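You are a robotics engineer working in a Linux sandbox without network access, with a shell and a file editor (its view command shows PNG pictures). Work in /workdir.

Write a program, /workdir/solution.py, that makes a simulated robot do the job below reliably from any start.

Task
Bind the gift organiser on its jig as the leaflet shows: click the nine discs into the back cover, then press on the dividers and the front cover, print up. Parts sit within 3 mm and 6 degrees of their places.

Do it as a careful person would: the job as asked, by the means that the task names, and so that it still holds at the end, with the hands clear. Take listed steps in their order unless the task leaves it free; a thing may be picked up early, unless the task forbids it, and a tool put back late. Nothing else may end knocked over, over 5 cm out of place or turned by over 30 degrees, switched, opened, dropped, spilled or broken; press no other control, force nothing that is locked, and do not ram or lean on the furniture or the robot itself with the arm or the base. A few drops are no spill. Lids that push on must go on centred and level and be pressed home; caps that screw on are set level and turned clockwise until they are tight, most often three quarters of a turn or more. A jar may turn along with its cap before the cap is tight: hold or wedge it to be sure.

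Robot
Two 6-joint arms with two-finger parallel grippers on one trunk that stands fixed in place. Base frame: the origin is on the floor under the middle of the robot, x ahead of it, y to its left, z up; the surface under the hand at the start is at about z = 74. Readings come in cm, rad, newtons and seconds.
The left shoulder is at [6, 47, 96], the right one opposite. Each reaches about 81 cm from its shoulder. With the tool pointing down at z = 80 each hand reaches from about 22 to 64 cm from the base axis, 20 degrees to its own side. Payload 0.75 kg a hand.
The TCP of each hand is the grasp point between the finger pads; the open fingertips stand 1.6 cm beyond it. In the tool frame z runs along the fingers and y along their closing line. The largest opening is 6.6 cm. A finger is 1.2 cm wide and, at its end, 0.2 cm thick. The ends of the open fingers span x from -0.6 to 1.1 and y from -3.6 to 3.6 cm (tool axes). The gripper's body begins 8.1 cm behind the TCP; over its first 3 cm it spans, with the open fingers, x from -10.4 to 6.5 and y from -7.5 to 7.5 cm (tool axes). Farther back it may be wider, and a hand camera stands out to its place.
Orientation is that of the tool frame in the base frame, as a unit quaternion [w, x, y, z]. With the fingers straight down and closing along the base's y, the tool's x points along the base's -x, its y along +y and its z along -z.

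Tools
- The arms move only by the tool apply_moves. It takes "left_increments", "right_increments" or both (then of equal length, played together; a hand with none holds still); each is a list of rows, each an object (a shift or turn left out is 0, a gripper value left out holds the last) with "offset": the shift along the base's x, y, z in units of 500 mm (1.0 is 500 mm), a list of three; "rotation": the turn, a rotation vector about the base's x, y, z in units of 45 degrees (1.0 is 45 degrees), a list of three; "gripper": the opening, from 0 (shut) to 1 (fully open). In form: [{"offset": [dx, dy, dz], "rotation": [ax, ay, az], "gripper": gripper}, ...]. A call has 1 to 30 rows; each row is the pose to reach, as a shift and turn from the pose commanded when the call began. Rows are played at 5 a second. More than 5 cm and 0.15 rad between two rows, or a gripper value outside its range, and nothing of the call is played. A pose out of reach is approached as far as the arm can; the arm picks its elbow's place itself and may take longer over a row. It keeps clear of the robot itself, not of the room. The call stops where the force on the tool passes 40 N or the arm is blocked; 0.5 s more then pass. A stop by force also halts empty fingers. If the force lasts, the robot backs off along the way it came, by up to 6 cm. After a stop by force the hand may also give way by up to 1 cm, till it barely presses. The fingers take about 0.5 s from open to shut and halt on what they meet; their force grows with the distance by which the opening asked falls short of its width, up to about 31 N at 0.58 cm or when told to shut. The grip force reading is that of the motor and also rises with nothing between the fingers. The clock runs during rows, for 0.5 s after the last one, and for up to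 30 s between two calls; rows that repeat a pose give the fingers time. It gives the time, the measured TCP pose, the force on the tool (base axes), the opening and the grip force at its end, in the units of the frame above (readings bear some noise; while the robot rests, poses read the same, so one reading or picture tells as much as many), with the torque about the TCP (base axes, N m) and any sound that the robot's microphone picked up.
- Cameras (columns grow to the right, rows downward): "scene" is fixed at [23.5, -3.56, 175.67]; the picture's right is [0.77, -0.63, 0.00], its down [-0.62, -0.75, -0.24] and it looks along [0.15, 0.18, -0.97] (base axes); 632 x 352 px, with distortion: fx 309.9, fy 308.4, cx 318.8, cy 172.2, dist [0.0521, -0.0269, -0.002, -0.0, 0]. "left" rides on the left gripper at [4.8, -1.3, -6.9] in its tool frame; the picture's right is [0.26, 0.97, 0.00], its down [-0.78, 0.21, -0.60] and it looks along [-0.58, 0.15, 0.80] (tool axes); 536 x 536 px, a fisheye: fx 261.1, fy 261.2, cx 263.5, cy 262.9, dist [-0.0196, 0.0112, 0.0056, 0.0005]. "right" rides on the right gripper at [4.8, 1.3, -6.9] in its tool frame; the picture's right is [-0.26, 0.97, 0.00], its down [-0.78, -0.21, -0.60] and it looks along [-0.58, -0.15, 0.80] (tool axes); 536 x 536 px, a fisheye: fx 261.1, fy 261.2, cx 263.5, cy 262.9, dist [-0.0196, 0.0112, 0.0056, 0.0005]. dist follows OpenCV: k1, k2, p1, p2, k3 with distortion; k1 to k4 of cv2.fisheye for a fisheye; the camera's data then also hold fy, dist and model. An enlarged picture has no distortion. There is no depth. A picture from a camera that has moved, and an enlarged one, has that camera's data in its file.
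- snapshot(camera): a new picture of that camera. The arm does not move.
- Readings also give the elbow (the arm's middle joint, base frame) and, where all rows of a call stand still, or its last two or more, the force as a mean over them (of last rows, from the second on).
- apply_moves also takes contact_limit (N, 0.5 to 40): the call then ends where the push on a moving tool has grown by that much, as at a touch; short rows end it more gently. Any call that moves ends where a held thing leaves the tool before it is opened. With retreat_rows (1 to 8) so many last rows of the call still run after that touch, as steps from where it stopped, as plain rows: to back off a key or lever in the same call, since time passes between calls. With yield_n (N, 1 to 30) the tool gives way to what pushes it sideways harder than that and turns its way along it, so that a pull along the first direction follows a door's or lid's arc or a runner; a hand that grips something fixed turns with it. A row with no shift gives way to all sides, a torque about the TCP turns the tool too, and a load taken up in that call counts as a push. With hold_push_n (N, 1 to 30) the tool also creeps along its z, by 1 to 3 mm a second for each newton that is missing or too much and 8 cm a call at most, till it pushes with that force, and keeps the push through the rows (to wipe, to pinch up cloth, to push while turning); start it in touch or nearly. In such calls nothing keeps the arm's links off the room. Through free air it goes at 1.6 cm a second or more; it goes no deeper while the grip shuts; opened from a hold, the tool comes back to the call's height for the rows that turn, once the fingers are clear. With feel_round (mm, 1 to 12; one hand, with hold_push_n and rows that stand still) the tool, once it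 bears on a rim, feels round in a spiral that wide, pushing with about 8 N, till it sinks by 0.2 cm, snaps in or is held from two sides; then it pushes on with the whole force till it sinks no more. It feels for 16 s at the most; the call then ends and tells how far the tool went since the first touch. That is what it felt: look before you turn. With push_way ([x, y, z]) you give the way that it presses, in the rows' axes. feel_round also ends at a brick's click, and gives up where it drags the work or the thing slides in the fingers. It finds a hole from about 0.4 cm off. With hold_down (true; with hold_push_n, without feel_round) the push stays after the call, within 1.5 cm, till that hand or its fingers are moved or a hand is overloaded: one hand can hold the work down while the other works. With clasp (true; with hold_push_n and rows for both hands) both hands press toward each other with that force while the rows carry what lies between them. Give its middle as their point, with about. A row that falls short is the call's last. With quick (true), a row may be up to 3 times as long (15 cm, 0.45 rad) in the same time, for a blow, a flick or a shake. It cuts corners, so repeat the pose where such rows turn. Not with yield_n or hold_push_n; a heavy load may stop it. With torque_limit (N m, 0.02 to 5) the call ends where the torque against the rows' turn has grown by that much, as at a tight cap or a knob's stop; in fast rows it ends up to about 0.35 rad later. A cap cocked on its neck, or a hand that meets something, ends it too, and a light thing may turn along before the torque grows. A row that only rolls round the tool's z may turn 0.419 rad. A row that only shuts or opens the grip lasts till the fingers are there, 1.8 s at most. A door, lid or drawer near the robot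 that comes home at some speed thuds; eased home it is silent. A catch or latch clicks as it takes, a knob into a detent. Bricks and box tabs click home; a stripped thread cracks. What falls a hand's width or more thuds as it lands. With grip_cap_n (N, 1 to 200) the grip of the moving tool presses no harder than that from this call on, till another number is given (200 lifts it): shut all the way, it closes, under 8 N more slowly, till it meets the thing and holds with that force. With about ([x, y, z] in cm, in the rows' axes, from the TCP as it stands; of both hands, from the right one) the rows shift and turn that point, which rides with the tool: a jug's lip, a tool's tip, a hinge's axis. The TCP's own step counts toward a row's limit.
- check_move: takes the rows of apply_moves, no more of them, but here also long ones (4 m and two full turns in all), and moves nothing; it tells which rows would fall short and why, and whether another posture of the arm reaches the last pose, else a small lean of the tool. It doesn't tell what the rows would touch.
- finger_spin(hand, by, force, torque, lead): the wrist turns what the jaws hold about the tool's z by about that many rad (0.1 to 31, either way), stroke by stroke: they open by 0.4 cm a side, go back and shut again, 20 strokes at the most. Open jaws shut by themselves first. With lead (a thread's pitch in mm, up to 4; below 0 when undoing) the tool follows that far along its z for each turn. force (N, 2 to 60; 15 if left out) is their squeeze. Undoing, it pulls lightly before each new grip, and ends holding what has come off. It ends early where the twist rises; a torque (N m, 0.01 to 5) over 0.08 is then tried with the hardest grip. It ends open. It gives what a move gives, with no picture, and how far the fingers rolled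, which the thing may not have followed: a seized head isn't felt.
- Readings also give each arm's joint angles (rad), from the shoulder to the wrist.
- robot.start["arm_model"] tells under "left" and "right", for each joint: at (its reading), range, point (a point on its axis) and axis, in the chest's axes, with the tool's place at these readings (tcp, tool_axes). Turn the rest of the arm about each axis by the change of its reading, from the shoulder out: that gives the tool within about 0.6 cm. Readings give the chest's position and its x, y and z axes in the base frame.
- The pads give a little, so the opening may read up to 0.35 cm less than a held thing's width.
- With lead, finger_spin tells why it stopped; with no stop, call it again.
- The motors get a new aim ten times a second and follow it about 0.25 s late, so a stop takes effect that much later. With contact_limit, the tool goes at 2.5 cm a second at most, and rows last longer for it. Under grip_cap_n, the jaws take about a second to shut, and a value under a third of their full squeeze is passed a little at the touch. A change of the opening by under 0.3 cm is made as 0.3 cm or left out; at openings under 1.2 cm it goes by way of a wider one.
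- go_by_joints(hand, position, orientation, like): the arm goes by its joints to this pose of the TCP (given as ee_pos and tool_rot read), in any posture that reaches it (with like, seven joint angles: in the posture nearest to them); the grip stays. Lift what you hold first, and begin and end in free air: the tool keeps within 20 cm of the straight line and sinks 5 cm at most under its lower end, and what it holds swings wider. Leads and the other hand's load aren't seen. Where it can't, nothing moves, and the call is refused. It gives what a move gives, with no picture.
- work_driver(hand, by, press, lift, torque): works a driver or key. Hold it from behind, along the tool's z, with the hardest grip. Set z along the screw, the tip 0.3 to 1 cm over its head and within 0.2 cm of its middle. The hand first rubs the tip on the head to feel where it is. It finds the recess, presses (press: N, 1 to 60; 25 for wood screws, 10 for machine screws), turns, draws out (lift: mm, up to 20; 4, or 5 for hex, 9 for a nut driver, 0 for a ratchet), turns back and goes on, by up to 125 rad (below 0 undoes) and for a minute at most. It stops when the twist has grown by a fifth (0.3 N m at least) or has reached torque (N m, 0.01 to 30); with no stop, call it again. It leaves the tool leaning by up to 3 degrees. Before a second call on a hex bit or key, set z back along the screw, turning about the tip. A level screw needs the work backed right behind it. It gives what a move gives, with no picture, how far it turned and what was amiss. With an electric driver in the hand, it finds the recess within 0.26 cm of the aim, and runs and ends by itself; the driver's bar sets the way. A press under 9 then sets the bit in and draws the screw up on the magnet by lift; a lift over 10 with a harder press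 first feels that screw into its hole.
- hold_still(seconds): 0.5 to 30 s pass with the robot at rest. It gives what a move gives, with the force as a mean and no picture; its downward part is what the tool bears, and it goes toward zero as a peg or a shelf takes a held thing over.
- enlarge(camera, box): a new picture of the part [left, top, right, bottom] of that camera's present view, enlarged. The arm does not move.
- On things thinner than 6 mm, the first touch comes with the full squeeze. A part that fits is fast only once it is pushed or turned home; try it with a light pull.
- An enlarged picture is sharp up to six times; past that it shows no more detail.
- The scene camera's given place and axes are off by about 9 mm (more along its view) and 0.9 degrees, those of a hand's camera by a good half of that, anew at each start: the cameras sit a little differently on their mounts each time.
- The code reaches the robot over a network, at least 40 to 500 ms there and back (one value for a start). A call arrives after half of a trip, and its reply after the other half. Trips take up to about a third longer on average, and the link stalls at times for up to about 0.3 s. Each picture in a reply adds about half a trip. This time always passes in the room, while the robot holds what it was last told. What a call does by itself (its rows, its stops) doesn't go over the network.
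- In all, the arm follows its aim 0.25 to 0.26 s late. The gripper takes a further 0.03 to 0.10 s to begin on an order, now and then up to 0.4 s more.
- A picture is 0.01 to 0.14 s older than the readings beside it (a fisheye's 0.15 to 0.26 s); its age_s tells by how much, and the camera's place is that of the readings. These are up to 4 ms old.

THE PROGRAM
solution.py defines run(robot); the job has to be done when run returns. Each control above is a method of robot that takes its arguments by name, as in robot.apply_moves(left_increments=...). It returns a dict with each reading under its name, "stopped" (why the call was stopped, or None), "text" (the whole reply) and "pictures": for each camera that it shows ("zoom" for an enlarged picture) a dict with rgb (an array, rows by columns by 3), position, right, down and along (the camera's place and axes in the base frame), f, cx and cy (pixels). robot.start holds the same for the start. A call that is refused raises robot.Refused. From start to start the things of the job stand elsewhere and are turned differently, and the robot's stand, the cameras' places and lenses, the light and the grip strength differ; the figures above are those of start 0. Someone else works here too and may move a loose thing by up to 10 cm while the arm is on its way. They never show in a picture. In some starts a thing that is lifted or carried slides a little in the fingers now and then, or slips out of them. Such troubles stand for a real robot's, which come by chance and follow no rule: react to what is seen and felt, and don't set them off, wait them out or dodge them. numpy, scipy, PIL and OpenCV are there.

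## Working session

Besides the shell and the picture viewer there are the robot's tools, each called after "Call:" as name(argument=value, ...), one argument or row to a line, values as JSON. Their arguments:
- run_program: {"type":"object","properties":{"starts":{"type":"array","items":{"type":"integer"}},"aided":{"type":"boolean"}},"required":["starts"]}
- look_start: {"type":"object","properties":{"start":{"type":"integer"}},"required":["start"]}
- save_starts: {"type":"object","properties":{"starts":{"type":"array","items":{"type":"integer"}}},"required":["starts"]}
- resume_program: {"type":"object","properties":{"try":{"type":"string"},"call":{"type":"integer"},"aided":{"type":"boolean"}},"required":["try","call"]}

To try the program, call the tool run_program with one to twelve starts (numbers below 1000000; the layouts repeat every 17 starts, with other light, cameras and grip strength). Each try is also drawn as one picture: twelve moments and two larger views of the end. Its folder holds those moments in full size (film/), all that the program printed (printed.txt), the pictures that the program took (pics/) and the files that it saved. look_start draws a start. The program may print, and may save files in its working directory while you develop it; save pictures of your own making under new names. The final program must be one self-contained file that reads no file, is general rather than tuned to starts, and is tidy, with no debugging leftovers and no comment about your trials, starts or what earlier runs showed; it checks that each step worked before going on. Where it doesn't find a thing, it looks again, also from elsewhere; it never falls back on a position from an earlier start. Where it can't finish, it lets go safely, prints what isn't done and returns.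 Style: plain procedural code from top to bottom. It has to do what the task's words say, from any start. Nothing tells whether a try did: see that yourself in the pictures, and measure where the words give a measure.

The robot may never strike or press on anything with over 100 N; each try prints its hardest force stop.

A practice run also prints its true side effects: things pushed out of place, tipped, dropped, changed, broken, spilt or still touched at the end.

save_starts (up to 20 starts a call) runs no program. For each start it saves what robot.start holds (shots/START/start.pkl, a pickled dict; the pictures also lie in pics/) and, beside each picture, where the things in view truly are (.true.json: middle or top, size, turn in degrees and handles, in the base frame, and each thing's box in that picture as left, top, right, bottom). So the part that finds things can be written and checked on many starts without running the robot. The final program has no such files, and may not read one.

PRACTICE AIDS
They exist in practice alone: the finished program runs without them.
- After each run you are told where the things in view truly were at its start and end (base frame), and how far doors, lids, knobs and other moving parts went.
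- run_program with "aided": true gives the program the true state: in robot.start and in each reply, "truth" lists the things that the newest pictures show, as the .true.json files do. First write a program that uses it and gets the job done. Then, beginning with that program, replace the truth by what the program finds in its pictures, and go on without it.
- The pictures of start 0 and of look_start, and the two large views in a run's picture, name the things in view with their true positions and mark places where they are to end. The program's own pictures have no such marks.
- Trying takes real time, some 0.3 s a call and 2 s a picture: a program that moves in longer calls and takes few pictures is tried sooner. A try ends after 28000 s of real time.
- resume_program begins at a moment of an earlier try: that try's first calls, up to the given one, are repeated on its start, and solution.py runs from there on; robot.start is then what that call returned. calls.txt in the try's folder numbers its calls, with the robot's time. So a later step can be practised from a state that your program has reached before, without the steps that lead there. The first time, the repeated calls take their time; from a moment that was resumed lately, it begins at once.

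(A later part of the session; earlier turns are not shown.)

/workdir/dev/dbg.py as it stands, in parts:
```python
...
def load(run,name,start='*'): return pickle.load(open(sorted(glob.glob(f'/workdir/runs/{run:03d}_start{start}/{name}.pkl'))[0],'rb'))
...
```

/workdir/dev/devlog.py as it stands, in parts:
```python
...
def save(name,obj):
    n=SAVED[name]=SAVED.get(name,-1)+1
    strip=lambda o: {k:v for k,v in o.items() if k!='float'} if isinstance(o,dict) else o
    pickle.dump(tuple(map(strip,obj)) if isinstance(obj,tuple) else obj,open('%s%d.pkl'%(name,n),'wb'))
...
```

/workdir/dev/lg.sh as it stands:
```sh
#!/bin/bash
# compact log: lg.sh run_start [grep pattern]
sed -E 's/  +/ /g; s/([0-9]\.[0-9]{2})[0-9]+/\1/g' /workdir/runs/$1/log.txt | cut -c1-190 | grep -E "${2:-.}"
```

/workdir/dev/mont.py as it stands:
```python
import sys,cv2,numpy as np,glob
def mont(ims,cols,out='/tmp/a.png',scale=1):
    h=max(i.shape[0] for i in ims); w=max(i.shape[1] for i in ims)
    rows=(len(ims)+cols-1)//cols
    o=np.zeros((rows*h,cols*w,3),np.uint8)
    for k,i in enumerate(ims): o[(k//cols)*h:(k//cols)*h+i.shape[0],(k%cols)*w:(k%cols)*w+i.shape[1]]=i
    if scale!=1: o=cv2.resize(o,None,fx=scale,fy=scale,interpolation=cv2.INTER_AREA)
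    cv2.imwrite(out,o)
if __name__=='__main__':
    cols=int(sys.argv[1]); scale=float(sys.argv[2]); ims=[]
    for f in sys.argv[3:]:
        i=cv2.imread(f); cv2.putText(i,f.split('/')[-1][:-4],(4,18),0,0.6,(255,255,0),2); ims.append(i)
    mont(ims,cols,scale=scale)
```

Call:
run_program(
  starts=[0,1,2,3,4,5,6,7,8,9,10,11],
  aided=true,
)

```text
start 0: the program crashed; ended at 47 s after 31 calls; force stops 0; side effects: none; picture: runs/044_start0/film.png
truly, at the start (base frame, cm): gold binding disc middle [38.1, 44.1, 76.3], turned -86.0 degrees; gold binding disc middle [38.5, 38.9, 76.3], turned -86.0 degrees; gold binding disc middle [38.8, 33.7, 76.3], turned -86.0 degrees; gold binding disc middle [45.1, 44.6, 76.3], turned -86.0 degrees; gold binding disc middle [45.4, 39.4, 76.3], turned -86.0 degrees; gold binding disc middle [45.8, 34.2, 76.3], turned -86.0 degrees; gold binding disc middle [52.1, 45.1, 76.3], turned -86.0 degrees; gold binding disc middle [52.4, 39.9, 76.3], turned -86.0 degrees; gold binding disc middle [52.8, 34.7, 76.3], turned -86.0 degrees; green budget divider middle [43.6, -14.5, 84.7], turned 97.0 degrees; yellow gifts divider middle [42.5, -5.6, 84.7], turned 97.0 degrees; pink cards divider middle [44.0, -17.5, 84.7], turned 97.0 degrees; purple party divider middle [42.9, -8.6, 84.7], turned 97.0 degrees; blue menu divider middle [43.3, -11.5, 84.7], turned 97.0 degrees; floral front cover middle [44.4, -20.6, 84.7], turned -83.0 degrees; disc holder middle [45.4, 39.4, 74.8], turned -86.0 degrees
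truly, at the end (base frame, cm): gold binding disc middle [38.1, 44.1, 76.3], turned -86.0 degrees; gold binding disc middle [38.5, 38.9, 76.3], turned -86.0 degrees; gold binding disc middle [38.8, 33.7, 76.3], turned -86.0 degrees; gold binding disc middle [45.1, 44.6, 76.3], turned -86.0 degrees; gold binding disc middle [45.4, 39.4, 76.3], turned -86.0 degrees; gold binding disc middle [45.8, 34.2, 76.3], turned -86.0 degrees; gold binding disc middle [52.1, 45.1, 76.3], turned -86.0 degrees; gold binding disc middle [52.4, 39.9, 76.3], turned -86.0 degrees; gold binding disc middle [52.8, 34.7, 76.3], turned -86.0 degrees; green budget divider middle [43.5, -14.7, 84.7], turned -83.0 degrees; yellow gifts divider middle [42.6, -5.5, 84.7], turned 97.0 degrees; pink cards divider middle [44.0, -17.5, 84.7], turned 97.0 degrees; purple party divider middle [42.9, -8.5, 84.7], turned 97.0 degrees; blue menu divider middle [43.3, -11.5, 84.7], turned 97.0 degrees; floral front cover middle [44.4, -20.5, 84.7], turned -84.0 degrees; red check back cover middle [44.4, 12.8, 76.7], turned -90.0 degrees
subject green row 3
{'name': 'green budget divider', 'centre': [43.5, -14.7, 84.7], 'size': [19.0, 23.5, 0.2], 'yaw': -83.0, 'tilt': 89, 'foot_top_z': [75.2, 94.2]}
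Traceback (most recent call last):
  File "solution.py", line 1443, in run
    slot=next(k for k,n in state['slots'].items() if n==name)
StopIteration

start 1: the program crashed; ended at 84 s after 56 calls; force stops 0; side effects: none; picture: runs/044_start1/film.png
truly, at the start (base frame, cm): gold binding disc middle [38.1, 42.9, 76.3], turned -88.0 degrees; gold binding disc middle [38.3, 37.7, 76.3], turned -88.0 degrees; gold binding disc middle [38.5, 32.5, 76.3], turned -88.0 degrees; gold binding disc middle [45.1, 43.1, 76.3], turned -88.0 degrees; gold binding disc middle [45.3, 37.9, 76.3], turned -88.0 degrees; gold binding disc middle [45.5, 32.7, 76.3], turned -88.0 degrees; gold binding disc middle [52.1, 43.4, 76.3], turned -88.0 degrees; gold binding disc middle [52.3, 38.2, 76.3], turned -88.0 degrees; gold binding disc middle [52.5, 33.0, 76.3], turned -88.0 degrees; green budget divider middle [42.8, -15.2, 84.7], turned 83.0 degrees; yellow gifts divider middle [43.9, -6.2, 84.7], turned 83.0 degrees; pink cards divider middle [42.4, -18.1, 84.7], turned 83.0 degrees; purple party divider middle [43.5, -9.2, 84.7], turned 83.0 degrees; blue menu divider middle [43.1, -12.2, 84.7], turned 83.0 degrees; floral front cover middle [42.0, -21.2, 84.7], turned -97.0 degrees; sheet sorter middle [42.9, -13.8, 77.1], turned -97.0 degrees
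truly, at the end (base frame, cm): gold binding disc middle [38.1, 42.9, 76.3], turned -88.0 degrees; gold binding disc middle [38.3, 37.7, 76.3], turned -88.0 degrees; gold binding disc middle [38.5, 32.5, 76.3], turned -88.0 degrees; gold binding disc middle [45.1, 43.1, 76.3], turned -88.0 degrees; gold binding disc middle [45.3, 37.9, 76.3], turned -88.0 degrees; gold binding disc middle [45.5, 32.7, 76.3], turned -88.0 degrees; gold binding disc middle [52.1, 43.4, 76.3], turned -88.0 degrees; gold binding disc middle [52.3, 38.2, 76.3], turned -88.0 degrees; gold binding disc middle [52.5, 33.0, 76.3], turned -88.0 degrees; green budget divider middle [43.8, 12.6, 77.0], turned -91.0 degrees; yellow gifts divider middle [43.9, -6.3, 84.7], turned -97.0 degrees; pink cards divider middle [42.4, -18.3, 84.7], turned -97.0 degrees; purple party divider middle [43.5, -9.4, 84.7], turned -97.0 degrees; blue menu divider middle [43.2, -12.1, 84.7], turned 83.0 degrees; floral front cover middle [42.0, -21.2, 84.7], turned -95.0 degrees; red check back cover middle [44.4, 12.8, 76.7], turned -90.0 degrees
subject yellow row 1
{'name': 'yellow gifts divider', 'centre': [43.9, -6.3, 84.7], 'size': [19.0, 23.5, 0.2], 'yaw': -97.0, 'tilt': 90, 'foot_top_z': [75.2, 94.2]}
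Traceback (most recent call last):
  File "solution.py", line 1443, in run
    slot=next(k for k,n in state['slots'].items() if n==name)
StopIteration

start 2: the program ran to its end; ended at 79 s after 44 calls; force stops 0; side effects: none; picture: runs/044_start2/film.png
truly, at the start (base frame, cm): gold binding disc middle [33.1, 38.0, 76.3], turned -98.0 degrees; gold binding disc middle [32.4, 32.9, 76.3], turned -98.0 degrees; gold binding disc middle [31.7, 27.7, 76.3], turned -98.0 degrees; gold binding disc middle [40.0, 37.1, 76.3], turned -98.0 degrees; gold binding disc middle [39.3, 32.0, 76.3], turned -98.0 degrees; gold binding disc middle [38.7, 26.8, 76.3], turned -98.0 degrees; gold binding disc middle [47.0, 36.2, 76.3], turned -98.0 degrees; gold binding disc middle [46.3, 31.0, 76.3], turned -98.0 degrees; gold binding disc middle [45.6, 25.9, 76.3], turned -98.0 degrees; green budget divider middle [39.1, -19.7, 84.7], turned 81.0 degrees; yellow gifts divider middle [40.5, -10.8, 84.7], turned 81.0 degrees; pink cards divider middle [38.7, -22.7, 84.7], turned 81.0 degrees; purple party divider middle [40.0, -13.8, 84.7], turned 81.0 degrees; blue menu divider middle [39.6, -16.8, 84.7], turned 81.0 degrees; floral front cover middle [38.2, -25.7, 84.7], turned -99.0 degrees; red check back cover middle [39.4, 7.8, 76.7], turned -90.0 degrees
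truly, at the end (base frame, cm): gold binding disc middle [31.7, 27.7, 76.3], turned -98.0 degrees; gold binding disc middle [40.0, 37.1, 76.3], turned -98.0 degrees; gold binding disc middle [39.3, 32.0, 76.3], turned -98.0 degrees; gold binding disc middle [38.7, 26.8, 76.3], turned -98.0 degrees; gold binding disc middle [47.0, 36.2, 76.3], turned -98.0 degrees; gold binding disc middle [46.3, 31.0, 76.3], turned -98.0 degrees; gold binding disc middle [45.6, 25.9, 76.3], turned -98.0 degrees; green budget divider middle [39.2, -19.7, 84.7], turned 81.0 degrees; yellow gifts divider middle [40.7, -10.8, 84.7], turned 81.0 degrees; pink cards divider middle [38.8, -22.7, 84.7], turned 81.0 degrees; purple party divider middle [40.2, -13.8, 84.7], turned 81.0 degrees; blue menu divider middle [39.7, -16.6, 84.7], turned 81.0 degrees; floral front cover middle [38.3, -25.6, 84.7], turned 81.0 degrees; red check back cover middle [39.4, 7.8, 76.7], turned -90.0 degrees; binding jig middle [39.4, 8.0, 76.2], turned -90.0 degrees; disc holder middle [39.3, 32.0, 74.8], turned -98.0 degrees
subject green row 0
{'name': 'green budget divider', 'centre': [39.2, -19.7, 84.7], 'size': [19.0, 23.5, 0.2], 'yaw': 81.0, 'tilt': 90, 'foot_top_z': [75.2, 94.2]}

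start 3: the program crashed; ended at 58 s after 31 calls; force stops 0; side effects: none; picture: runs/044_start3/film.png
truly, at the start (base frame, cm): gold binding disc middle [43.4, 39.5, 76.3], turned -87.0 degrees; gold binding disc middle [43.7, 34.3, 76.3], turned -87.0 degrees; gold binding disc middle [44.0, 29.1, 76.3], turned -87.0 degrees; gold binding disc middle [50.3, 39.9, 76.3], turned -87.0 degrees; gold binding disc middle [50.6, 34.7, 76.3], turned -87.0 degrees; gold binding disc middle [50.9, 29.5, 76.3], turned -87.0 degrees; gold binding disc middle [57.3, 40.3, 76.3], turned -87.0 degrees; gold binding disc middle [57.6, 35.1, 76.3], turned -87.0 degrees; gold binding disc middle [57.9, 29.9, 76.3], turned -87.0 degrees; green budget divider middle [50.4, -20.8, 84.7], turned 81.0 degrees; yellow gifts divider middle [51.8, -11.9, 84.7], turned 81.0 degrees; pink cards divider middle [50.0, -23.8, 84.7], turned 81.0 degrees; purple party divider middle [51.4, -14.9, 84.7], turned 81.0 degrees; blue menu divider middle [50.9, -17.8, 84.7], turned 81.0 degrees; floral front cover middle [49.5, -26.8, 84.7], turned -99.0 degrees; disc holder middle [50.6, 34.7, 74.8], turned -87.0 degrees
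truly, at the end (base frame, cm): gold binding disc middle [43.4, 39.5, 76.3], turned -87.0 degrees; gold binding disc middle [43.7, 34.3, 76.3], turned -87.0 degrees; gold binding disc middle [44.0, 29.1, 76.3], turned -87.0 degrees; gold binding disc middle [50.3, 39.9, 76.3], turned -87.0 degrees; gold binding disc middle [50.6, 34.7, 76.3], turned -87.0 degrees; gold binding disc middle [50.9, 29.5, 76.3], turned -87.0 degrees; gold binding disc middle [57.3, 40.3, 76.3], turned -87.0 degrees; gold binding disc middle [57.6, 35.1, 76.3], turned -87.0 degrees; gold binding disc middle [57.9, 29.9, 76.3], turned -87.0 degrees; green budget divider middle [50.2, -20.6, 84.7], turned 81.0 degrees; yellow gifts divider middle [51.9, -11.9, 84.7], turned -105.0 degrees; pink cards divider middle [50.0, -23.8, 84.7], turned -102.0 degrees; purple party divider middle [51.4, -14.9, 84.7], turned -99.0 degrees; blue menu divider middle [51.0, -17.7, 84.7], turned 81.0 degrees; floral front cover middle [49.5, -26.7, 84.7], turned -102.0 degrees; red check back cover middle [49.4, 7.8, 76.7], turned -90.0 degrees
subject green row 1
{'name': 'green budget divider', 'centre': [50.2, -20.6, 84.7], 'size': [19.0, 23.5, 0.2], 'yaw': 81.0, 'tilt': 91, 'foot_top_z': [75.2, 94.2]}
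Traceback (most recent call last):
  File "solution.py", line 1443, in run
    slot=next(k for k,n in state['slots'].items() if n==name)
StopIteration

start 4: the program crashed; ended at 220 s after 150 calls; force stops 0; side effects: none; picture: runs/044_start4/film.png
truly, at the start (base frame, cm): gold binding disc middle [40.8, 45.4, 76.3], turned -103.0 degrees; gold binding disc middle [39.6, 40.3, 76.3], turned -103.0 degrees; gold binding disc middle [38.4, 35.2, 76.3], turned -103.0 degrees; gold binding disc middle [47.6, 43.7, 76.3], turned -103.0 degrees; gold binding disc middle [46.4, 38.7, 76.3], turned -103.0 degrees; gold binding disc middle [45.2, 33.6, 76.3], turned -103.0 degrees; gold binding disc middle [54.4, 42.1, 76.3], turned -103.0 degrees; gold binding disc middle [53.2, 37.1, 76.3], turned -103.0 degrees; gold binding disc middle [52.0, 32.0, 76.3], turned -103.0 degrees; green budget divider middle [43.4, -15.7, 84.7], turned 104.0 degrees; yellow gifts divider middle [41.2, -6.9, 84.7], turned 104.0 degrees; pink cards divider middle [44.2, -18.6, 84.7], turned 104.0 degrees; purple party divider middle [41.9, -9.8, 84.7], turned 104.0 degrees; blue menu divider middle [42.7, -12.7, 84.7], turned 104.0 degrees; floral front cover middle [44.9, -21.5, 84.7], turned -76.0 degrees; sheet sorter middle [43.1, -14.3, 77.1], turned -76.0 degrees
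truly, at the end (base frame, cm): gold binding disc middle [40.8, 45.4, 76.3], turned -103.0 degrees; gold binding disc middle [47.6, 43.7, 76.3], turned -103.0 degrees; gold binding disc middle [46.4, 38.7, 76.3], turned -103.0 degrees; gold binding disc middle [45.2, 33.6, 76.3], turned -103.0 degrees; gold binding disc middle [54.4, 42.1, 76.3], turned -103.0 degrees; gold binding disc middle [53.2, 37.1, 76.3], turned -103.0 degrees; gold binding disc middle [52.0, 32.0, 76.3], turned -103.0 degrees; green budget divider middle [40.9, 21.3, 77.5], turned -120.0 degrees; yellow gifts divider middle [41.3, 20.5, 77.6], turned -124.0 degrees; pink cards divider middle [37.4, 19.1, 86.1], turned -118.0 degrees; purple party divider middle [42.1, -10.1, 84.7], turned -76.0 degrees; blue menu divider middle [42.8, -12.7, 84.7], turned 104.0 degrees; floral front cover middle [45.1, -21.7, 84.7], turned -76.0 degrees; red check back cover middle [44.3, 12.8, 76.7], turned -90.0 degrees; binding jig middle [44.4, 13.0, 76.2], turned -90.0 degrees; disc holder middle [46.4, 38.7, 74.8], turned -103.0 degrees
Traceback (most recent call last):
  File "solution.py", line 1435, in run
    assert any(find_sorter() and take_sheet(name,a) for a in range(3))
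           ~~~^^^^^^^^^^^^^^^^^^^^^^^^^^^^^^^^^^^^^^^^^^^^^^^^^^^^^^^^
AssertionError

start 5: the program crashed; ended at 91 s after 60 calls; force stops 0; side effects: none; picture: runs/044_start5/film.png
truly, at the start (base frame, cm): gold binding disc middle [34.5, 39.6, 76.3], turned -101.0 degrees; gold binding disc middle [33.5, 34.5, 76.3], turned -101.0 degrees; gold binding disc middle [32.4, 29.5, 76.3], turned -101.0 degrees; gold binding disc middle [41.4, 38.3, 76.3], turned -101.0 degrees; gold binding disc middle [40.3, 33.2, 76.3], turned -101.0 degrees; gold binding disc middle [39.3, 28.1, 76.3], turned -101.0 degrees; gold binding disc middle [48.2, 36.9, 76.3], turned -101.0 degrees; gold binding disc middle [47.2, 31.8, 76.3], turned -101.0 degrees; gold binding disc middle [46.2, 26.7, 76.3], turned -101.0 degrees; green budget divider middle [38.5, -19.9, 84.7], turned 86.0 degrees; yellow gifts divider middle [39.1, -10.9, 84.7], turned 86.0 degrees; pink cards divider middle [38.2, -22.9, 84.7], turned 86.0 degrees; purple party divider middle [38.9, -13.9, 84.7], turned 86.0 degrees; blue menu divider middle [38.7, -16.9, 84.7], turned 86.0 degrees; floral front cover middle [38.0, -25.9, 84.7], turned -94.0 degrees; red check back cover middle [39.4, 7.8, 76.7], turned -90.0 degrees
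truly, at the end (base frame, cm): gold binding disc middle [34.5, 39.6, 76.3], turned -101.0 degrees; gold binding disc middle [33.5, 34.5, 76.3], turned -101.0 degrees; gold binding disc middle [32.4, 29.5, 76.3], turned -101.0 degrees; gold binding disc middle [41.4, 38.3, 76.3], turned -101.0 degrees; gold binding disc middle [40.3, 33.2, 76.3], turned -101.0 degrees; gold binding disc middle [39.3, 28.1, 76.3], turned -101.0 degrees; gold binding disc middle [48.2, 36.9, 76.3], turned -101.0 degrees; gold binding disc middle [47.2, 31.8, 76.3], turned -101.0 degrees; gold binding disc middle [46.2, 26.7, 76.3], turned -101.0 degrees; green budget divider middle [39.1, 8.0, 76.9], turned -89.0 degrees; yellow gifts divider middle [39.0, -11.3, 84.7], turned -93.0 degrees; pink cards divider middle [38.4, -23.2, 84.7], turned -87.0 degrees; purple party divider middle [38.8, -14.4, 84.7], turned -93.0 degrees; blue menu divider middle [38.7, -17.3, 84.7], turned -87.0 degrees; floral front cover middle [38.2, -26.2, 84.7], turned -71.0 degrees; red check back cover middle [39.4, 7.8, 76.7], turned -90.0 degrees
subject yellow row 0
{'name': 'yellow gifts divider', 'centre': [39.0, -11.3, 84.7], 'size': [19.0, 23.5, 0.2], 'yaw': -93.0, 'tilt': 90, 'foot_top_z': [75.2, 94.2]}
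Traceback (most recent call last):
  File "solution.py", line 1443, in run
    slot=next(k for k,n in state['slots'].items() if n==name)
StopIteration

start 6: the program crashed; ended at 49 s after 32 calls; force stops 0; side effects: none; picture: runs/044_start6/film.png
truly, at the start (base frame, cm): gold binding disc middle [35.2, 37.6, 76.3], turned -87.0 degrees; gold binding disc middle [35.4, 32.4, 76.3], turned -87.0 degrees; gold binding disc middle [35.7, 27.2, 76.3], turned -87.0 degrees; gold binding disc middle [42.2, 38.0, 76.3], turned -87.0 degrees; gold binding disc middle [42.4, 32.8, 76.3], turned -87.0 degrees; gold binding disc middle [42.7, 27.6, 76.3], turned -87.0 degrees; gold binding disc middle [49.2, 38.3, 76.3], turned -87.0 degrees; gold binding disc middle [49.4, 33.1, 76.3], turned -87.0 degrees; gold binding disc middle [49.7, 27.9, 76.3], turned -87.0 degrees; green budget divider middle [38.9, -20.4, 84.7], turned 97.0 degrees; yellow gifts divider middle [37.8, -11.5, 84.7], turned 97.0 degrees; pink cards divider middle [39.3, -23.4, 84.7], turned 97.0 degrees; purple party divider middle [38.2, -14.5, 84.7], turned 97.0 degrees; blue menu divider middle [38.5, -17.5, 84.7], turned 97.0 degrees; floral front cover middle [39.7, -26.5, 84.7], turned -83.0 degrees; red check back cover middle [39.4, 7.8, 76.7], turned -90.0 degrees
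truly, at the end (base frame, cm): gold binding disc middle [35.2, 37.6, 76.3], turned -87.0 degrees; gold binding disc middle [35.4, 32.4, 76.3], turned -87.0 degrees; gold binding disc middle [35.7, 27.2, 76.3], turned -87.0 degrees; gold binding disc middle [42.2, 38.0, 76.3], turned -87.0 degrees; gold binding disc middle [42.4, 32.8, 76.3], turned -87.0 degrees; gold binding disc middle [42.7, 27.6, 76.3], turned -87.0 degrees; gold binding disc middle [49.2, 38.3, 76.3], turned -87.0 degrees; gold binding disc middle [49.4, 33.1, 76.3], turned -87.0 degrees; gold binding disc middle [49.7, 27.9, 76.3], turned -87.0 degrees; green budget divider middle [39.7, -22.3, 89.4], turned -84.0 degrees; yellow gifts divider middle [37.8, -11.5, 84.7], turned 97.0 degrees; pink cards divider middle [39.3, -23.6, 84.7], turned -83.0 degrees; purple party divider middle [38.2, -14.5, 84.7], turned 97.0 degrees; blue menu divider middle [38.5, -17.4, 84.7], turned 97.0 degrees; floral front cover middle [39.6, -26.5, 84.7], turned 97.0 degrees; red check back cover middle [39.4, 7.8, 76.7], turned -90.0 degrees
subject green row 2
{'name': 'green budget divider', 'centre': [39.7, -22.3, 89.4], 'size': [19.0, 23.5, 0.2], 'yaw': -84.0, 'tilt': 75, 'foot_top_z': [80.2, 98.6]}
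Traceback (most recent call last):
  File "solution.py", line 1443, in run
    slot=next(k for k,n in state['slots'].items() if n==name)
StopIteration

start 7: the program crashed; ended at 47 s after 31 calls; force stops 0; side effects: none; picture: runs/044_start7/film.png
truly, at the start (base frame, cm): gold binding disc middle [39.3, 38.7, 76.3], turned -81.0 degrees; gold binding disc middle [40.2, 33.6, 76.3], turned -81.0 degrees; gold binding disc middle [41.0, 28.4, 76.3], turned -81.0 degrees; gold binding disc middle [46.2, 39.8, 76.3], turned -81.0 degrees; gold binding disc middle [47.1, 34.7, 76.3], turned -81.0 degrees; gold binding disc middle [47.9, 29.5, 76.3], turned -81.0 degrees; gold binding disc middle [53.1, 40.9, 76.3], turned -81.0 degrees; gold binding disc middle [54.0, 35.8, 76.3], turned -81.0 degrees; gold binding disc middle [54.8, 30.7, 76.3], turned -81.0 degrees; green budget divider middle [42.4, -20.4, 84.7], turned 90.0 degrees; yellow gifts divider middle [42.4, -11.4, 84.7], turned 90.0 degrees; pink cards divider middle [42.4, -23.4, 84.7], turned 90.0 degrees; purple party divider middle [42.4, -14.4, 84.7], turned 90.0 degrees; blue menu divider middle [42.4, -17.4, 84.7], turned 90.0 degrees; floral front cover middle [42.4, -26.5, 84.7], turned -90.0 degrees; red check back cover middle [44.4, 7.8, 76.7], turned -90.0 degrees
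truly, at the end (base frame, cm): gold binding disc middle [39.3, 38.7, 76.3], turned -81.0 degrees; gold binding disc middle [40.2, 33.6, 76.3], turned -81.0 degrees; gold binding disc middle [41.0, 28.4, 76.3], turned -81.0 degrees; gold binding disc middle [46.2, 39.8, 76.3], turned -81.0 degrees; gold binding disc middle [47.1, 34.7, 76.3], turned -81.0 degrees; gold binding disc middle [47.9, 29.5, 76.3], turned -81.0 degrees; gold binding disc middle [53.1, 40.9, 76.3], turned -81.0 degrees; gold binding disc middle [54.0, 35.8, 76.3], turned -81.0 degrees; gold binding disc middle [54.8, 30.7, 76.3], turned -81.0 degrees; green budget divider middle [42.3, -20.5, 84.7], turned -91.0 degrees; yellow gifts divider middle [42.5, -11.4, 84.7], turned -98.0 degrees; pink cards divider middle [42.4, -23.5, 84.7], turned -91.0 degrees; purple party divider middle [42.5, -14.4, 84.7], turned -88.0 degrees; blue menu divider middle [42.5, -17.3, 84.7], turned 89.0 degrees; floral front cover middle [42.4, -26.4, 84.7], turned -92.0 degrees; red check back cover middle [44.4, 7.8, 76.7], turned -90.0 degrees
subject green row 1
{'name': 'green budget divider', 'centre': [42.3, -20.5, 84.7], 'size': [19.0, 23.5, 0.2], 'yaw': -91.0, 'tilt': 89, 'foot_top_z': [75.2, 94.2]}
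Traceback (most recent call last):
  File "solution.py", line 1443, in run
    slot=next(k for k,n in state['slots'].items() if n==name)
StopIteration

start 8: the program crashed; ended at 202 s after 118 calls; force stops 0; side effects: none; picture: runs/044_start8/film.png
truly, at the start (base frame, cm): gold binding disc middle [31.9, 38.4, 76.3], turned -85.0 degrees; gold binding disc middle [32.3, 33.2, 76.3], turned -85.0 degrees; gold binding disc middle [32.7, 28.0, 76.3], turned -85.0 degrees; gold binding disc middle [38.8, 39.0, 76.3], turned -85.0 degrees; gold binding disc middle [39.3, 33.8, 76.3], turned -85.0 degrees; gold binding disc middle [39.7, 28.6, 76.3], turned -85.0 degrees; gold binding disc middle [45.8, 39.5, 76.3], turned -85.0 degrees; gold binding disc middle [46.2, 34.4, 76.3], turned -85.0 degrees; gold binding disc middle [46.7, 29.2, 76.3], turned -85.0 degrees; green budget divider middle [39.4, -19.9, 84.7], turned 90.0 degrees; yellow gifts divider middle [39.4, -10.9, 84.7], turned 90.0 degrees; pink cards divider middle [39.4, -22.9, 84.7], turned 90.0 degrees; purple party divider middle [39.4, -13.9, 84.7], turned 90.0 degrees; blue menu divider middle [39.4, -16.9, 84.7], turned 90.0 degrees; floral front cover middle [39.4, -26.0, 84.7], turned -90.0 degrees; red check back cover middle [39.4, 7.8, 76.7], turned -90.0 degrees
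truly, at the end (base frame, cm): gold binding disc middle [31.9, 38.4, 76.3], turned -85.0 degrees; gold binding disc middle [32.3, 33.2, 76.3], turned -85.0 degrees; gold binding disc middle [32.7, 28.0, 76.3], turned -85.0 degrees; gold binding disc middle [38.8, 39.0, 76.3], turned -85.0 degrees; gold binding disc middle [45.8, 39.5, 76.3], turned -85.0 degrees; gold binding disc middle [46.7, 29.2, 76.3], turned -85.0 degrees; green budget divider middle [41.9, 12.3, 77.6], turned -112.0 degrees; yellow gifts divider middle [38.4, 7.3, 86.2], turned -168.0 degrees; pink cards divider middle [39.4, -23.2, 84.7], turned -90.0 degrees; purple party divider middle [39.4, -14.2, 84.7], turned -90.0 degrees; blue menu divider middle [39.4, -16.9, 84.7], turned 90.0 degrees; floral front cover middle [39.4, -26.1, 84.7], turned -89.0 degrees; red check back cover middle [39.4, 7.8, 76.7], turned -90.0 degrees; binding jig middle [39.4, 8.0, 76.2], turned -90.0 degrees; disc holder middle [39.3, 33.8, 74.8], turned -85.0 degrees; sheet sorter middle [39.4, -18.6, 77.1], turned -90.0 degrees
Traceback (most recent call last):
  File "solution.py", line 1435, in run
    assert any(find_sorter() and take_sheet(name,a) for a in range(3))
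           ~~~^^^^^^^^^^^^^^^^^^^^^^^^^^^^^^^^^^^^^^^^^^^^^^^^^^^^^^^^
AssertionError

start 9: the program crashed; ended at 87 s after 56 calls; force stops 0; side effects: none; picture: runs/044_start9/film.png
truly, at the start (base frame, cm): gold binding disc middle [30.6, 36.5, 76.3], turned -77.0 degrees; gold binding disc middle [31.7, 31.5, 76.3], turned -77.0 degrees; gold binding disc middle [32.9, 26.4, 76.3], turned -77.0 degrees; gold binding disc middle [37.5, 38.1, 76.3], turned -77.0 degrees; gold binding disc middle [38.6, 33.0, 76.3], turned -77.0 degrees; gold binding disc middle [39.7, 27.9, 76.3], turned -77.0 degrees; gold binding disc middle [44.3, 39.6, 76.3], turned -77.0 degrees; gold binding disc middle [45.4, 34.5, 76.3], turned -77.0 degrees; gold binding disc middle [46.5, 29.4, 76.3], turned -77.0 degrees; green budget divider middle [38.5, -19.8, 84.7], turned 92.0 degrees; yellow gifts divider middle [38.2, -10.8, 84.7], turned 92.0 degrees; pink cards divider middle [38.7, -22.8, 84.7], turned 92.0 degrees; purple party divider middle [38.3, -13.8, 84.7], turned 92.0 degrees; blue menu divider middle [38.4, -16.8, 84.7], turned 92.0 degrees; floral front cover middle [38.8, -25.9, 84.7], turned -88.0 degrees; red check back cover middle [39.4, 7.8, 76.7], turned -90.0 degrees
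truly, at the end (base frame, cm): gold binding disc middle [30.6, 36.5, 76.3], turned -77.0 degrees; gold binding disc middle [31.7, 31.5, 76.3], turned -77.0 degrees; gold binding disc middle [32.9, 26.4, 76.3], turned -77.0 degrees; gold binding disc middle [37.5, 38.1, 76.3], turned -77.0 degrees; gold binding disc middle [38.6, 33.0, 76.3], turned -77.0 degrees; gold binding disc middle [39.7, 27.9, 76.3], turned -77.0 degrees; gold binding disc middle [44.3, 39.6, 76.3], turned -77.0 degrees; gold binding disc middle [45.4, 34.5, 76.3], turned -77.0 degrees; gold binding disc middle [46.5, 29.4, 76.3], turned -77.0 degrees; green budget divider middle [39.5, 7.6, 76.8], turned -91.0 degrees; yellow gifts divider middle [38.1, -10.8, 84.7], turned 92.0 degrees; pink cards divider middle [38.7, -23.0, 84.7], turned -88.0 degrees; purple party divider middle [38.3, -14.0, 84.7], turned -88.0 degrees; blue menu divider middle [38.4, -16.7, 84.7], turned 92.0 degrees; floral front cover middle [38.8, -25.8, 84.7], turned -85.0 degrees; red check back cover middle [39.4, 7.8, 76.7], turned -90.0 degrees
subject yellow row 0
{'name': 'yellow gifts divider', 'centre': [38.1, -10.8, 84.7], 'size': [19.0, 23.5, 0.2], 'yaw': 92.0, 'tilt': 90, 'foot_top_z': [75.2, 94.2]}
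Traceback (most recent call last):
  File "solution.py", line 1443, in run
    slot=next(k for k,n in state['slots'].items() if n==name)
StopIteration

start 10: the program crashed; ended at 104 s after 59 calls; force stops 0; side effects: none; picture: runs/044_start10/film.png
truly, at the start (base frame, cm): gold binding disc middle [35.5, 45.4, 76.3], turned -95.0 degrees; gold binding disc middle [35.0, 40.2, 76.3], turned -95.0 degrees; gold binding disc middle [34.6, 35.1, 76.3], turned -95.0 degrees; gold binding disc middle [42.5, 44.8, 76.3], turned -95.0 degrees; gold binding disc middle [42.0, 39.6, 76.3], turned -95.0 degrees; gold binding disc middle [41.5, 34.4, 76.3], turned -95.0 degrees; gold binding disc middle [49.4, 44.1, 76.3], turned -95.0 degrees; gold binding disc middle [49.0, 39.0, 76.3], turned -95.0 degrees; gold binding disc middle [48.5, 33.8, 76.3], turned -95.0 degrees; green budget divider middle [39.1, -15.6, 84.7], turned 89.0 degrees; yellow gifts divider middle [39.2, -6.6, 84.7], turned 89.0 degrees; pink cards divider middle [39.1, -18.6, 84.7], turned 89.0 degrees; purple party divider middle [39.2, -9.6, 84.7], turned 89.0 degrees; blue menu divider middle [39.2, -12.6, 84.7], turned 89.0 degrees; floral front cover middle [39.0, -21.7, 84.7], turned -91.0 degrees; disc holder middle [42.0, 39.6, 74.8], turned -95.0 degrees
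truly, at the end (base frame, cm): gold binding disc middle [35.5, 45.4, 76.3], turned -95.0 degrees; gold binding disc middle [35.0, 40.2, 76.3], turned -95.0 degrees; gold binding disc middle [34.6, 35.1, 76.3], turned -95.0 degrees; gold binding disc middle [42.5, 44.8, 76.3], turned -95.0 degrees; gold binding disc middle [42.0, 39.6, 76.3], turned -95.0 degrees; gold binding disc middle [41.5, 34.4, 76.3], turned -95.0 degrees; gold binding disc middle [49.4, 44.1, 76.3], turned -95.0 degrees; gold binding disc middle [49.0, 39.0, 76.3], turned -95.0 degrees; gold binding disc middle [48.5, 33.8, 76.3], turned -95.0 degrees; green budget divider middle [39.2, 12.2, 77.4], turned -93.0 degrees; yellow gifts divider middle [37.8, -7.0, 84.7], turned -91.0 degrees; pink cards divider middle [39.1, -19.0, 84.7], turned -91.0 degrees; purple party divider middle [39.2, -10.0, 84.7], turned -91.0 degrees; blue menu divider middle [39.2, -12.7, 84.7], turned 89.0 degrees; floral front cover middle [39.1, -21.9, 84.7], turned -103.0 degrees; red check back cover middle [39.4, 12.8, 76.7], turned -90.0 degrees
subject yellow row 4
{'name': 'yellow gifts divider', 'centre': [37.8, -7.0, 84.7], 'size': [19.0, 23.5, 0.2], 'yaw': -91.0, 'tilt': 89, 'foot_top_z': [75.2, 94.2]}
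Traceback (most recent call last):
  File "solution.py", line 1443, in run
    slot=next(k for k,n in state['slots'].items() if n==name)
StopIteration

start 11: the program crashed; ended at 134 s after 82 calls; force stops 0; side effects: none; picture: runs/044_start11/film.png
truly, at the start (base frame, cm): gold binding disc middle [32.8, 38.5, 76.3], turned -89.0 degrees; gold binding disc middle [32.9, 33.3, 76.3], turned -89.0 degrees; gold binding disc middle [33.1, 28.1, 76.3], turned -89.0 degrees; gold binding disc middle [39.8, 38.6, 76.3], turned -89.0 degrees; gold binding disc middle [39.9, 33.4, 76.3], turned -89.0 degrees; gold binding disc middle [40.1, 28.2, 76.3], turned -89.0 degrees; gold binding disc middle [46.8, 38.8, 76.3], turned -89.0 degrees; gold binding disc middle [46.9, 33.6, 76.3], turned -89.0 degrees; gold binding disc middle [47.0, 28.4, 76.3], turned -89.0 degrees; green budget divider middle [39.8, -19.4, 84.7], turned 97.0 degrees; yellow gifts divider middle [38.6, -10.5, 84.7], turned 97.0 degrees; pink cards divider middle [40.1, -22.4, 84.7], turned 97.0 degrees; purple party divider middle [39.0, -13.5, 84.7], turned 97.0 degrees; blue menu divider middle [39.4, -16.5, 84.7], turned 97.0 degrees; floral front cover middle [40.5, -25.5, 84.7], turned -83.0 degrees; disc holder middle [39.9, 33.4, 74.8], turned -89.0 degrees
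truly, at the end (base frame, cm): gold binding disc middle [32.8, 38.5, 76.3], turned -89.0 degrees; gold binding disc middle [32.9, 33.3, 76.3], turned -89.0 degrees; gold binding disc middle [33.1, 28.1, 76.3], turned -89.0 degrees; gold binding disc middle [39.8, 38.6, 76.3], turned -89.0 degrees; gold binding disc middle [39.9, 33.4, 76.3], turned -89.0 degrees; gold binding disc middle [40.1, 28.2, 76.3], turned -89.0 degrees; gold binding disc middle [46.9, 33.6, 76.3], turned -89.0 degrees; gold binding disc middle [47.0, 28.4, 76.3], turned -89.0 degrees; green budget divider middle [39.4, 8.0, 77.0], turned -89.0 degrees; yellow gifts divider middle [39.6, 8.6, 77.1], turned -95.0 degrees; pink cards divider middle [40.6, -24.3, 89.1], turned -82.0 degrees; purple party divider middle [39.1, -13.5, 84.7], turned -81.0 degrees; blue menu divider middle [39.6, -16.3, 84.7], turned 98.0 degrees; floral front cover middle [40.9, -25.5, 84.7], turned -82.0 degrees; red check back cover middle [39.4, 7.9, 76.7], turned -90.0 degrees; binding jig middle [39.4, 8.0, 76.2], turned -90.0 degrees
subject pink row 2
{'name': 'pink cards divider', 'centre': [40.6, -24.3, 89.1], 'size': [19.0, 23.5, 0.2], 'yaw': -82.0, 'tilt': 78, 'foot_top_z': [79.7, 98.4]}
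Traceback (most recent call last):
  File "solution.py", line 1443, in run
    slot=next(k for k,n in state['slots'].items() if n==name)
StopIteration
```

```bash
cd /workdir/dev; python3 -c "
import pickle,numpy as np
from PIL import Image
n,st,tr,ps=pickle.load(open('../runs/044_start2/fall0.pkl','rb'))
print(len(ps))
im=Image.new('RGB',(536*3,1072))
for i,p in enumerate(ps): im.paste(Image.fromarray(np.uint8(p['rgb'])),((i%3)*536,(i//3)*536))
im.save('/tmp/a.png')"; ./lg.sh 044_start2 watch
```

```text
6
watch [-0.51 -2.82 -0.51 0.41 -0.61 0.72] 0.95
watch [-0.5 -2.87 -0.51 0.39 -0.64 0.72] 0.94
watch [-0.14 -1.47 -2.95 0.17 -0.23 0.34] 0.97
watch [ 1.6 -0.99 -0.56 0.02 -0.57 0.06] 0.96
```

View /tmp/a.png

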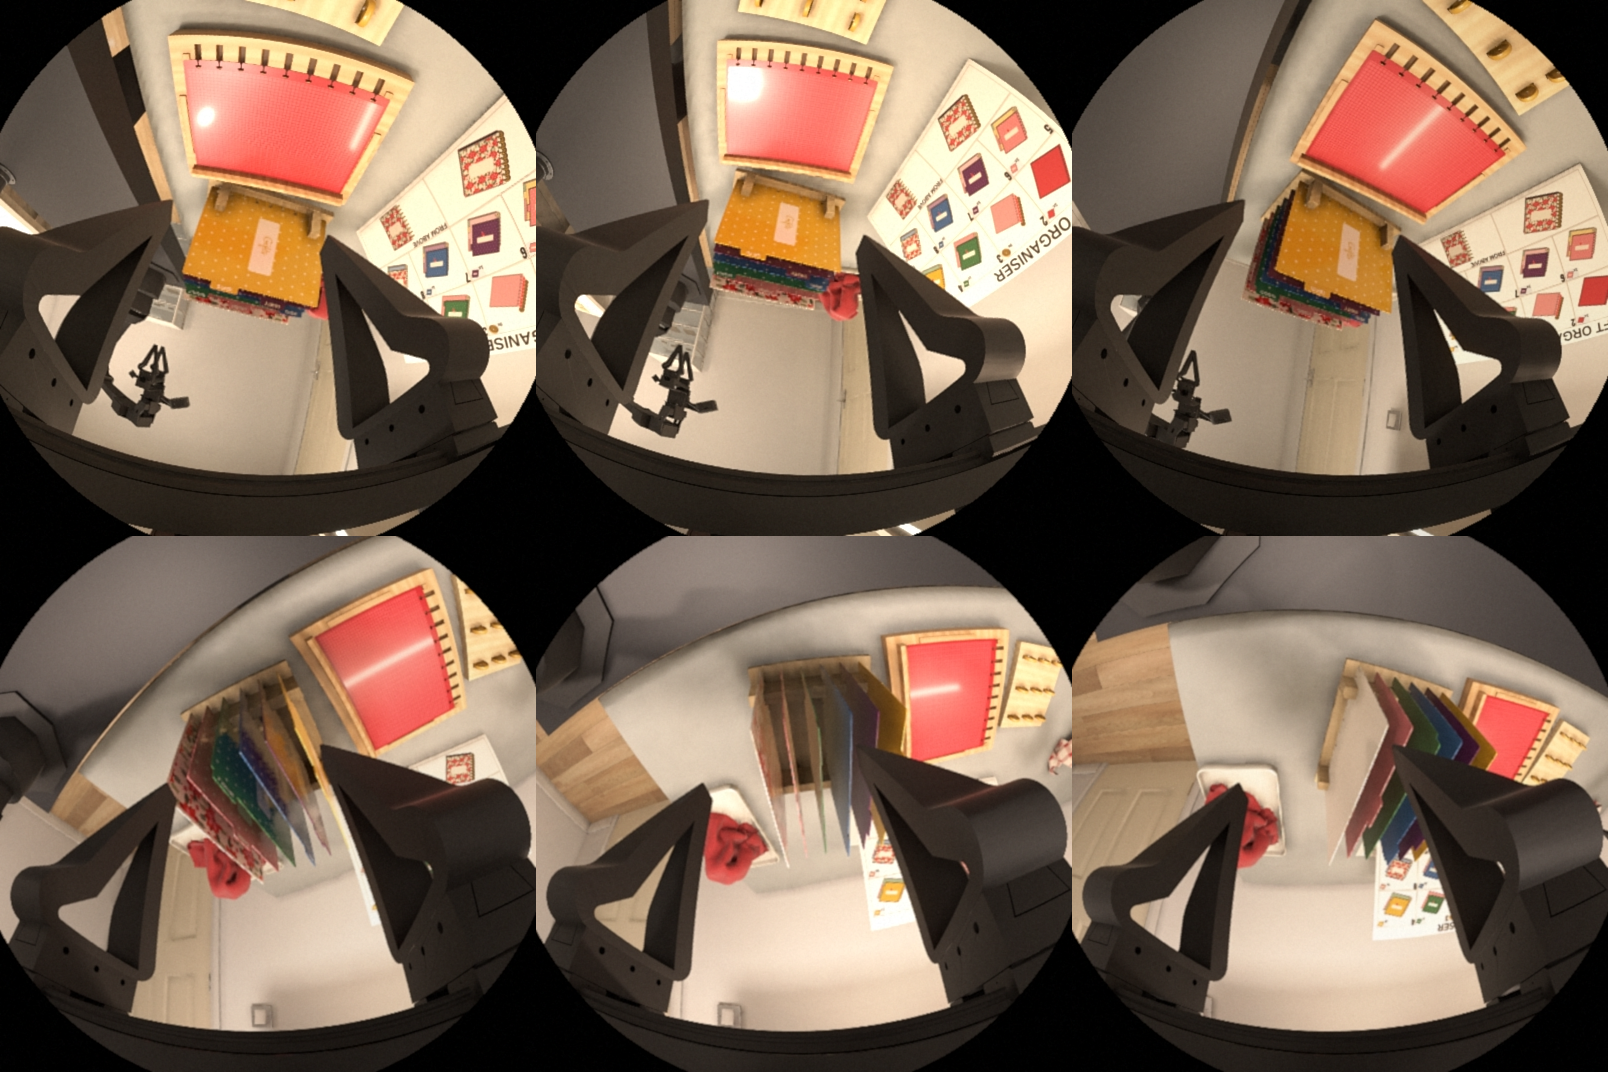

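```bash
cd /workdir/dev && cat dbg.py | head -40; ls ../runs/042_start192 | grep -v "^\(jig\|held\|holder\)" | tr '\n' ' '
```

```text
from vis import *
import pickle,glob,json
from mont import mont
np.set_printoptions(precision=3, suppress=True, linewidth=160)
def load(run,name,start='*'): return pickle.load(open(sorted(glob.glob(f'/workdir/runs/{run:03d}_start{start}/{name}.pkl'))[0],'rb'))
def shot(i): return pickle.load(open(f'/workdir/shots/{i}/start.pkl','rb'))
def overlay(pic,T,M,ok=None,scale=2,crop=None,im=None):
    if im is None: im=cv2.resize(np.ascontiguousarray(pic['rgb'][...,::-1]),None,fx=scale,fy=scale,interpolation=cv2.INTER_CUBIC)
    uv=pixels(pic,carry(T,M[:,:3]))
    for k,p in enumerate(uv):
        if np.all(np.abs(p)<2000):
            q=(p+0.5)*scale-0.5
            cv2.circle(im,(int(round(q[0])),int(round(q[1]))),1,(0,255,0) if ok is None or ok[k] else (255,0,255),-1)
    if crop: im=im[crop[1]*scale:crop[3]*scale,crop[0]*scale:crop[2]*scale]
    return im
def vec(T): return np.r_[np.degrees(turn_of(T)),T[:3,3]]
exec(open('vis2.py').read())
def rect(pic,T,x0,x1,y0,y1,res=30,z=.1):
    xs,ys=np.arange(x0,x1,1/res),np.arange(y1,y0,-1/res)
    g=lattice(ys,xs,[z])[:,[1,0,2]].reshape(len(ys),len(xs),3)
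    return colours(pic,pixels(pic,carry(T,g)))[...,2::-1].astype(np.uint8).copy()
def trueS(t): return frame(np.array(t['centre'])-[0,0,9.5],rz(t['yaw']%180-90)@rx(-90))
def rpic(d,n):
    p=json.load(open(f'{d}/pics/{n}.json')); p['rgb']=cv2.imread(f'{d}/pics/{n}.png')[...,::-1].copy(); return p
def lefts(d): return [f.split('/')[-1][:-4] for f in sorted(glob.glob(d+'/pics/*_left.png'))][1:]
def files(d,name): return sorted(glob.glob(f'/workdir/runs/{d}/{name}[0-9]*.pkl'),key=lambda f:int(f.split(name)[-1][:-4]))
def ld(f): return pickle.load(open(f,'rb'))
def eye_of(C): return inv(C)[:3,3]
calls.txt corner0.pkl corner1.pkl corner2.pkl corner3.pkl corner4.pkl corner5.pkl corner6.pkl film film.png log.txt names0.pkl pics printed.txt sheet0.pkl sheet1.pkl sheet10.pkl sheet11.pkl sheet12.pkl sheet13.pkl sheet14.pkl sheet15.pkl sheet16.pkl sheet17.pkl sheet18.pkl sheet19.pkl sheet2.pkl sheet20.pkl sheet21.pkl sheet22.pkl sheet23.pkl sheet24.pkl sheet25.pkl sheet26.pkl sheet27.pkl sheet28.pkl sheet29.pkl sheet3.pkl sheet30.pkl sheet31.pkl sheet32.pkl sheet33.pkl sheet34.pkl sheet35.pkl sheet36.pkl sheet37.pkl sheet38.pkl sheet39.pkl sheet4.pkl sheet40.pkl sheet41.pkl sheet42.pkl sheet43.pkl sheet44.pkl sheet45.pkl sheet46.pkl sheet47.pkl sheet48.pkl sheet49.pkl sheet5.pkl sheet50.pkl sheet51.pkl sheet52.pkl sheet6.pkl sheet7.pkl sheet8.pkl sheet9.pkl solution.py state0.pkl state1.pkl state10.pkl state11.pkl state2.pkl state3.pkl state4.pkl state5.pkl state6.pkl state7.pkl state8.pkl state9.pkl watch0.pkl watch1.pkl watch10.pkl watch11.pkl watch12.pkl watch13.pkl watch14.pkl watch15.pkl watch16.pkl watch2.pkl watch3.pkl watch4.pkl watch5.pkl watch6.pkl watch7.pkl watch8.pkl watch9.pkl 
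```

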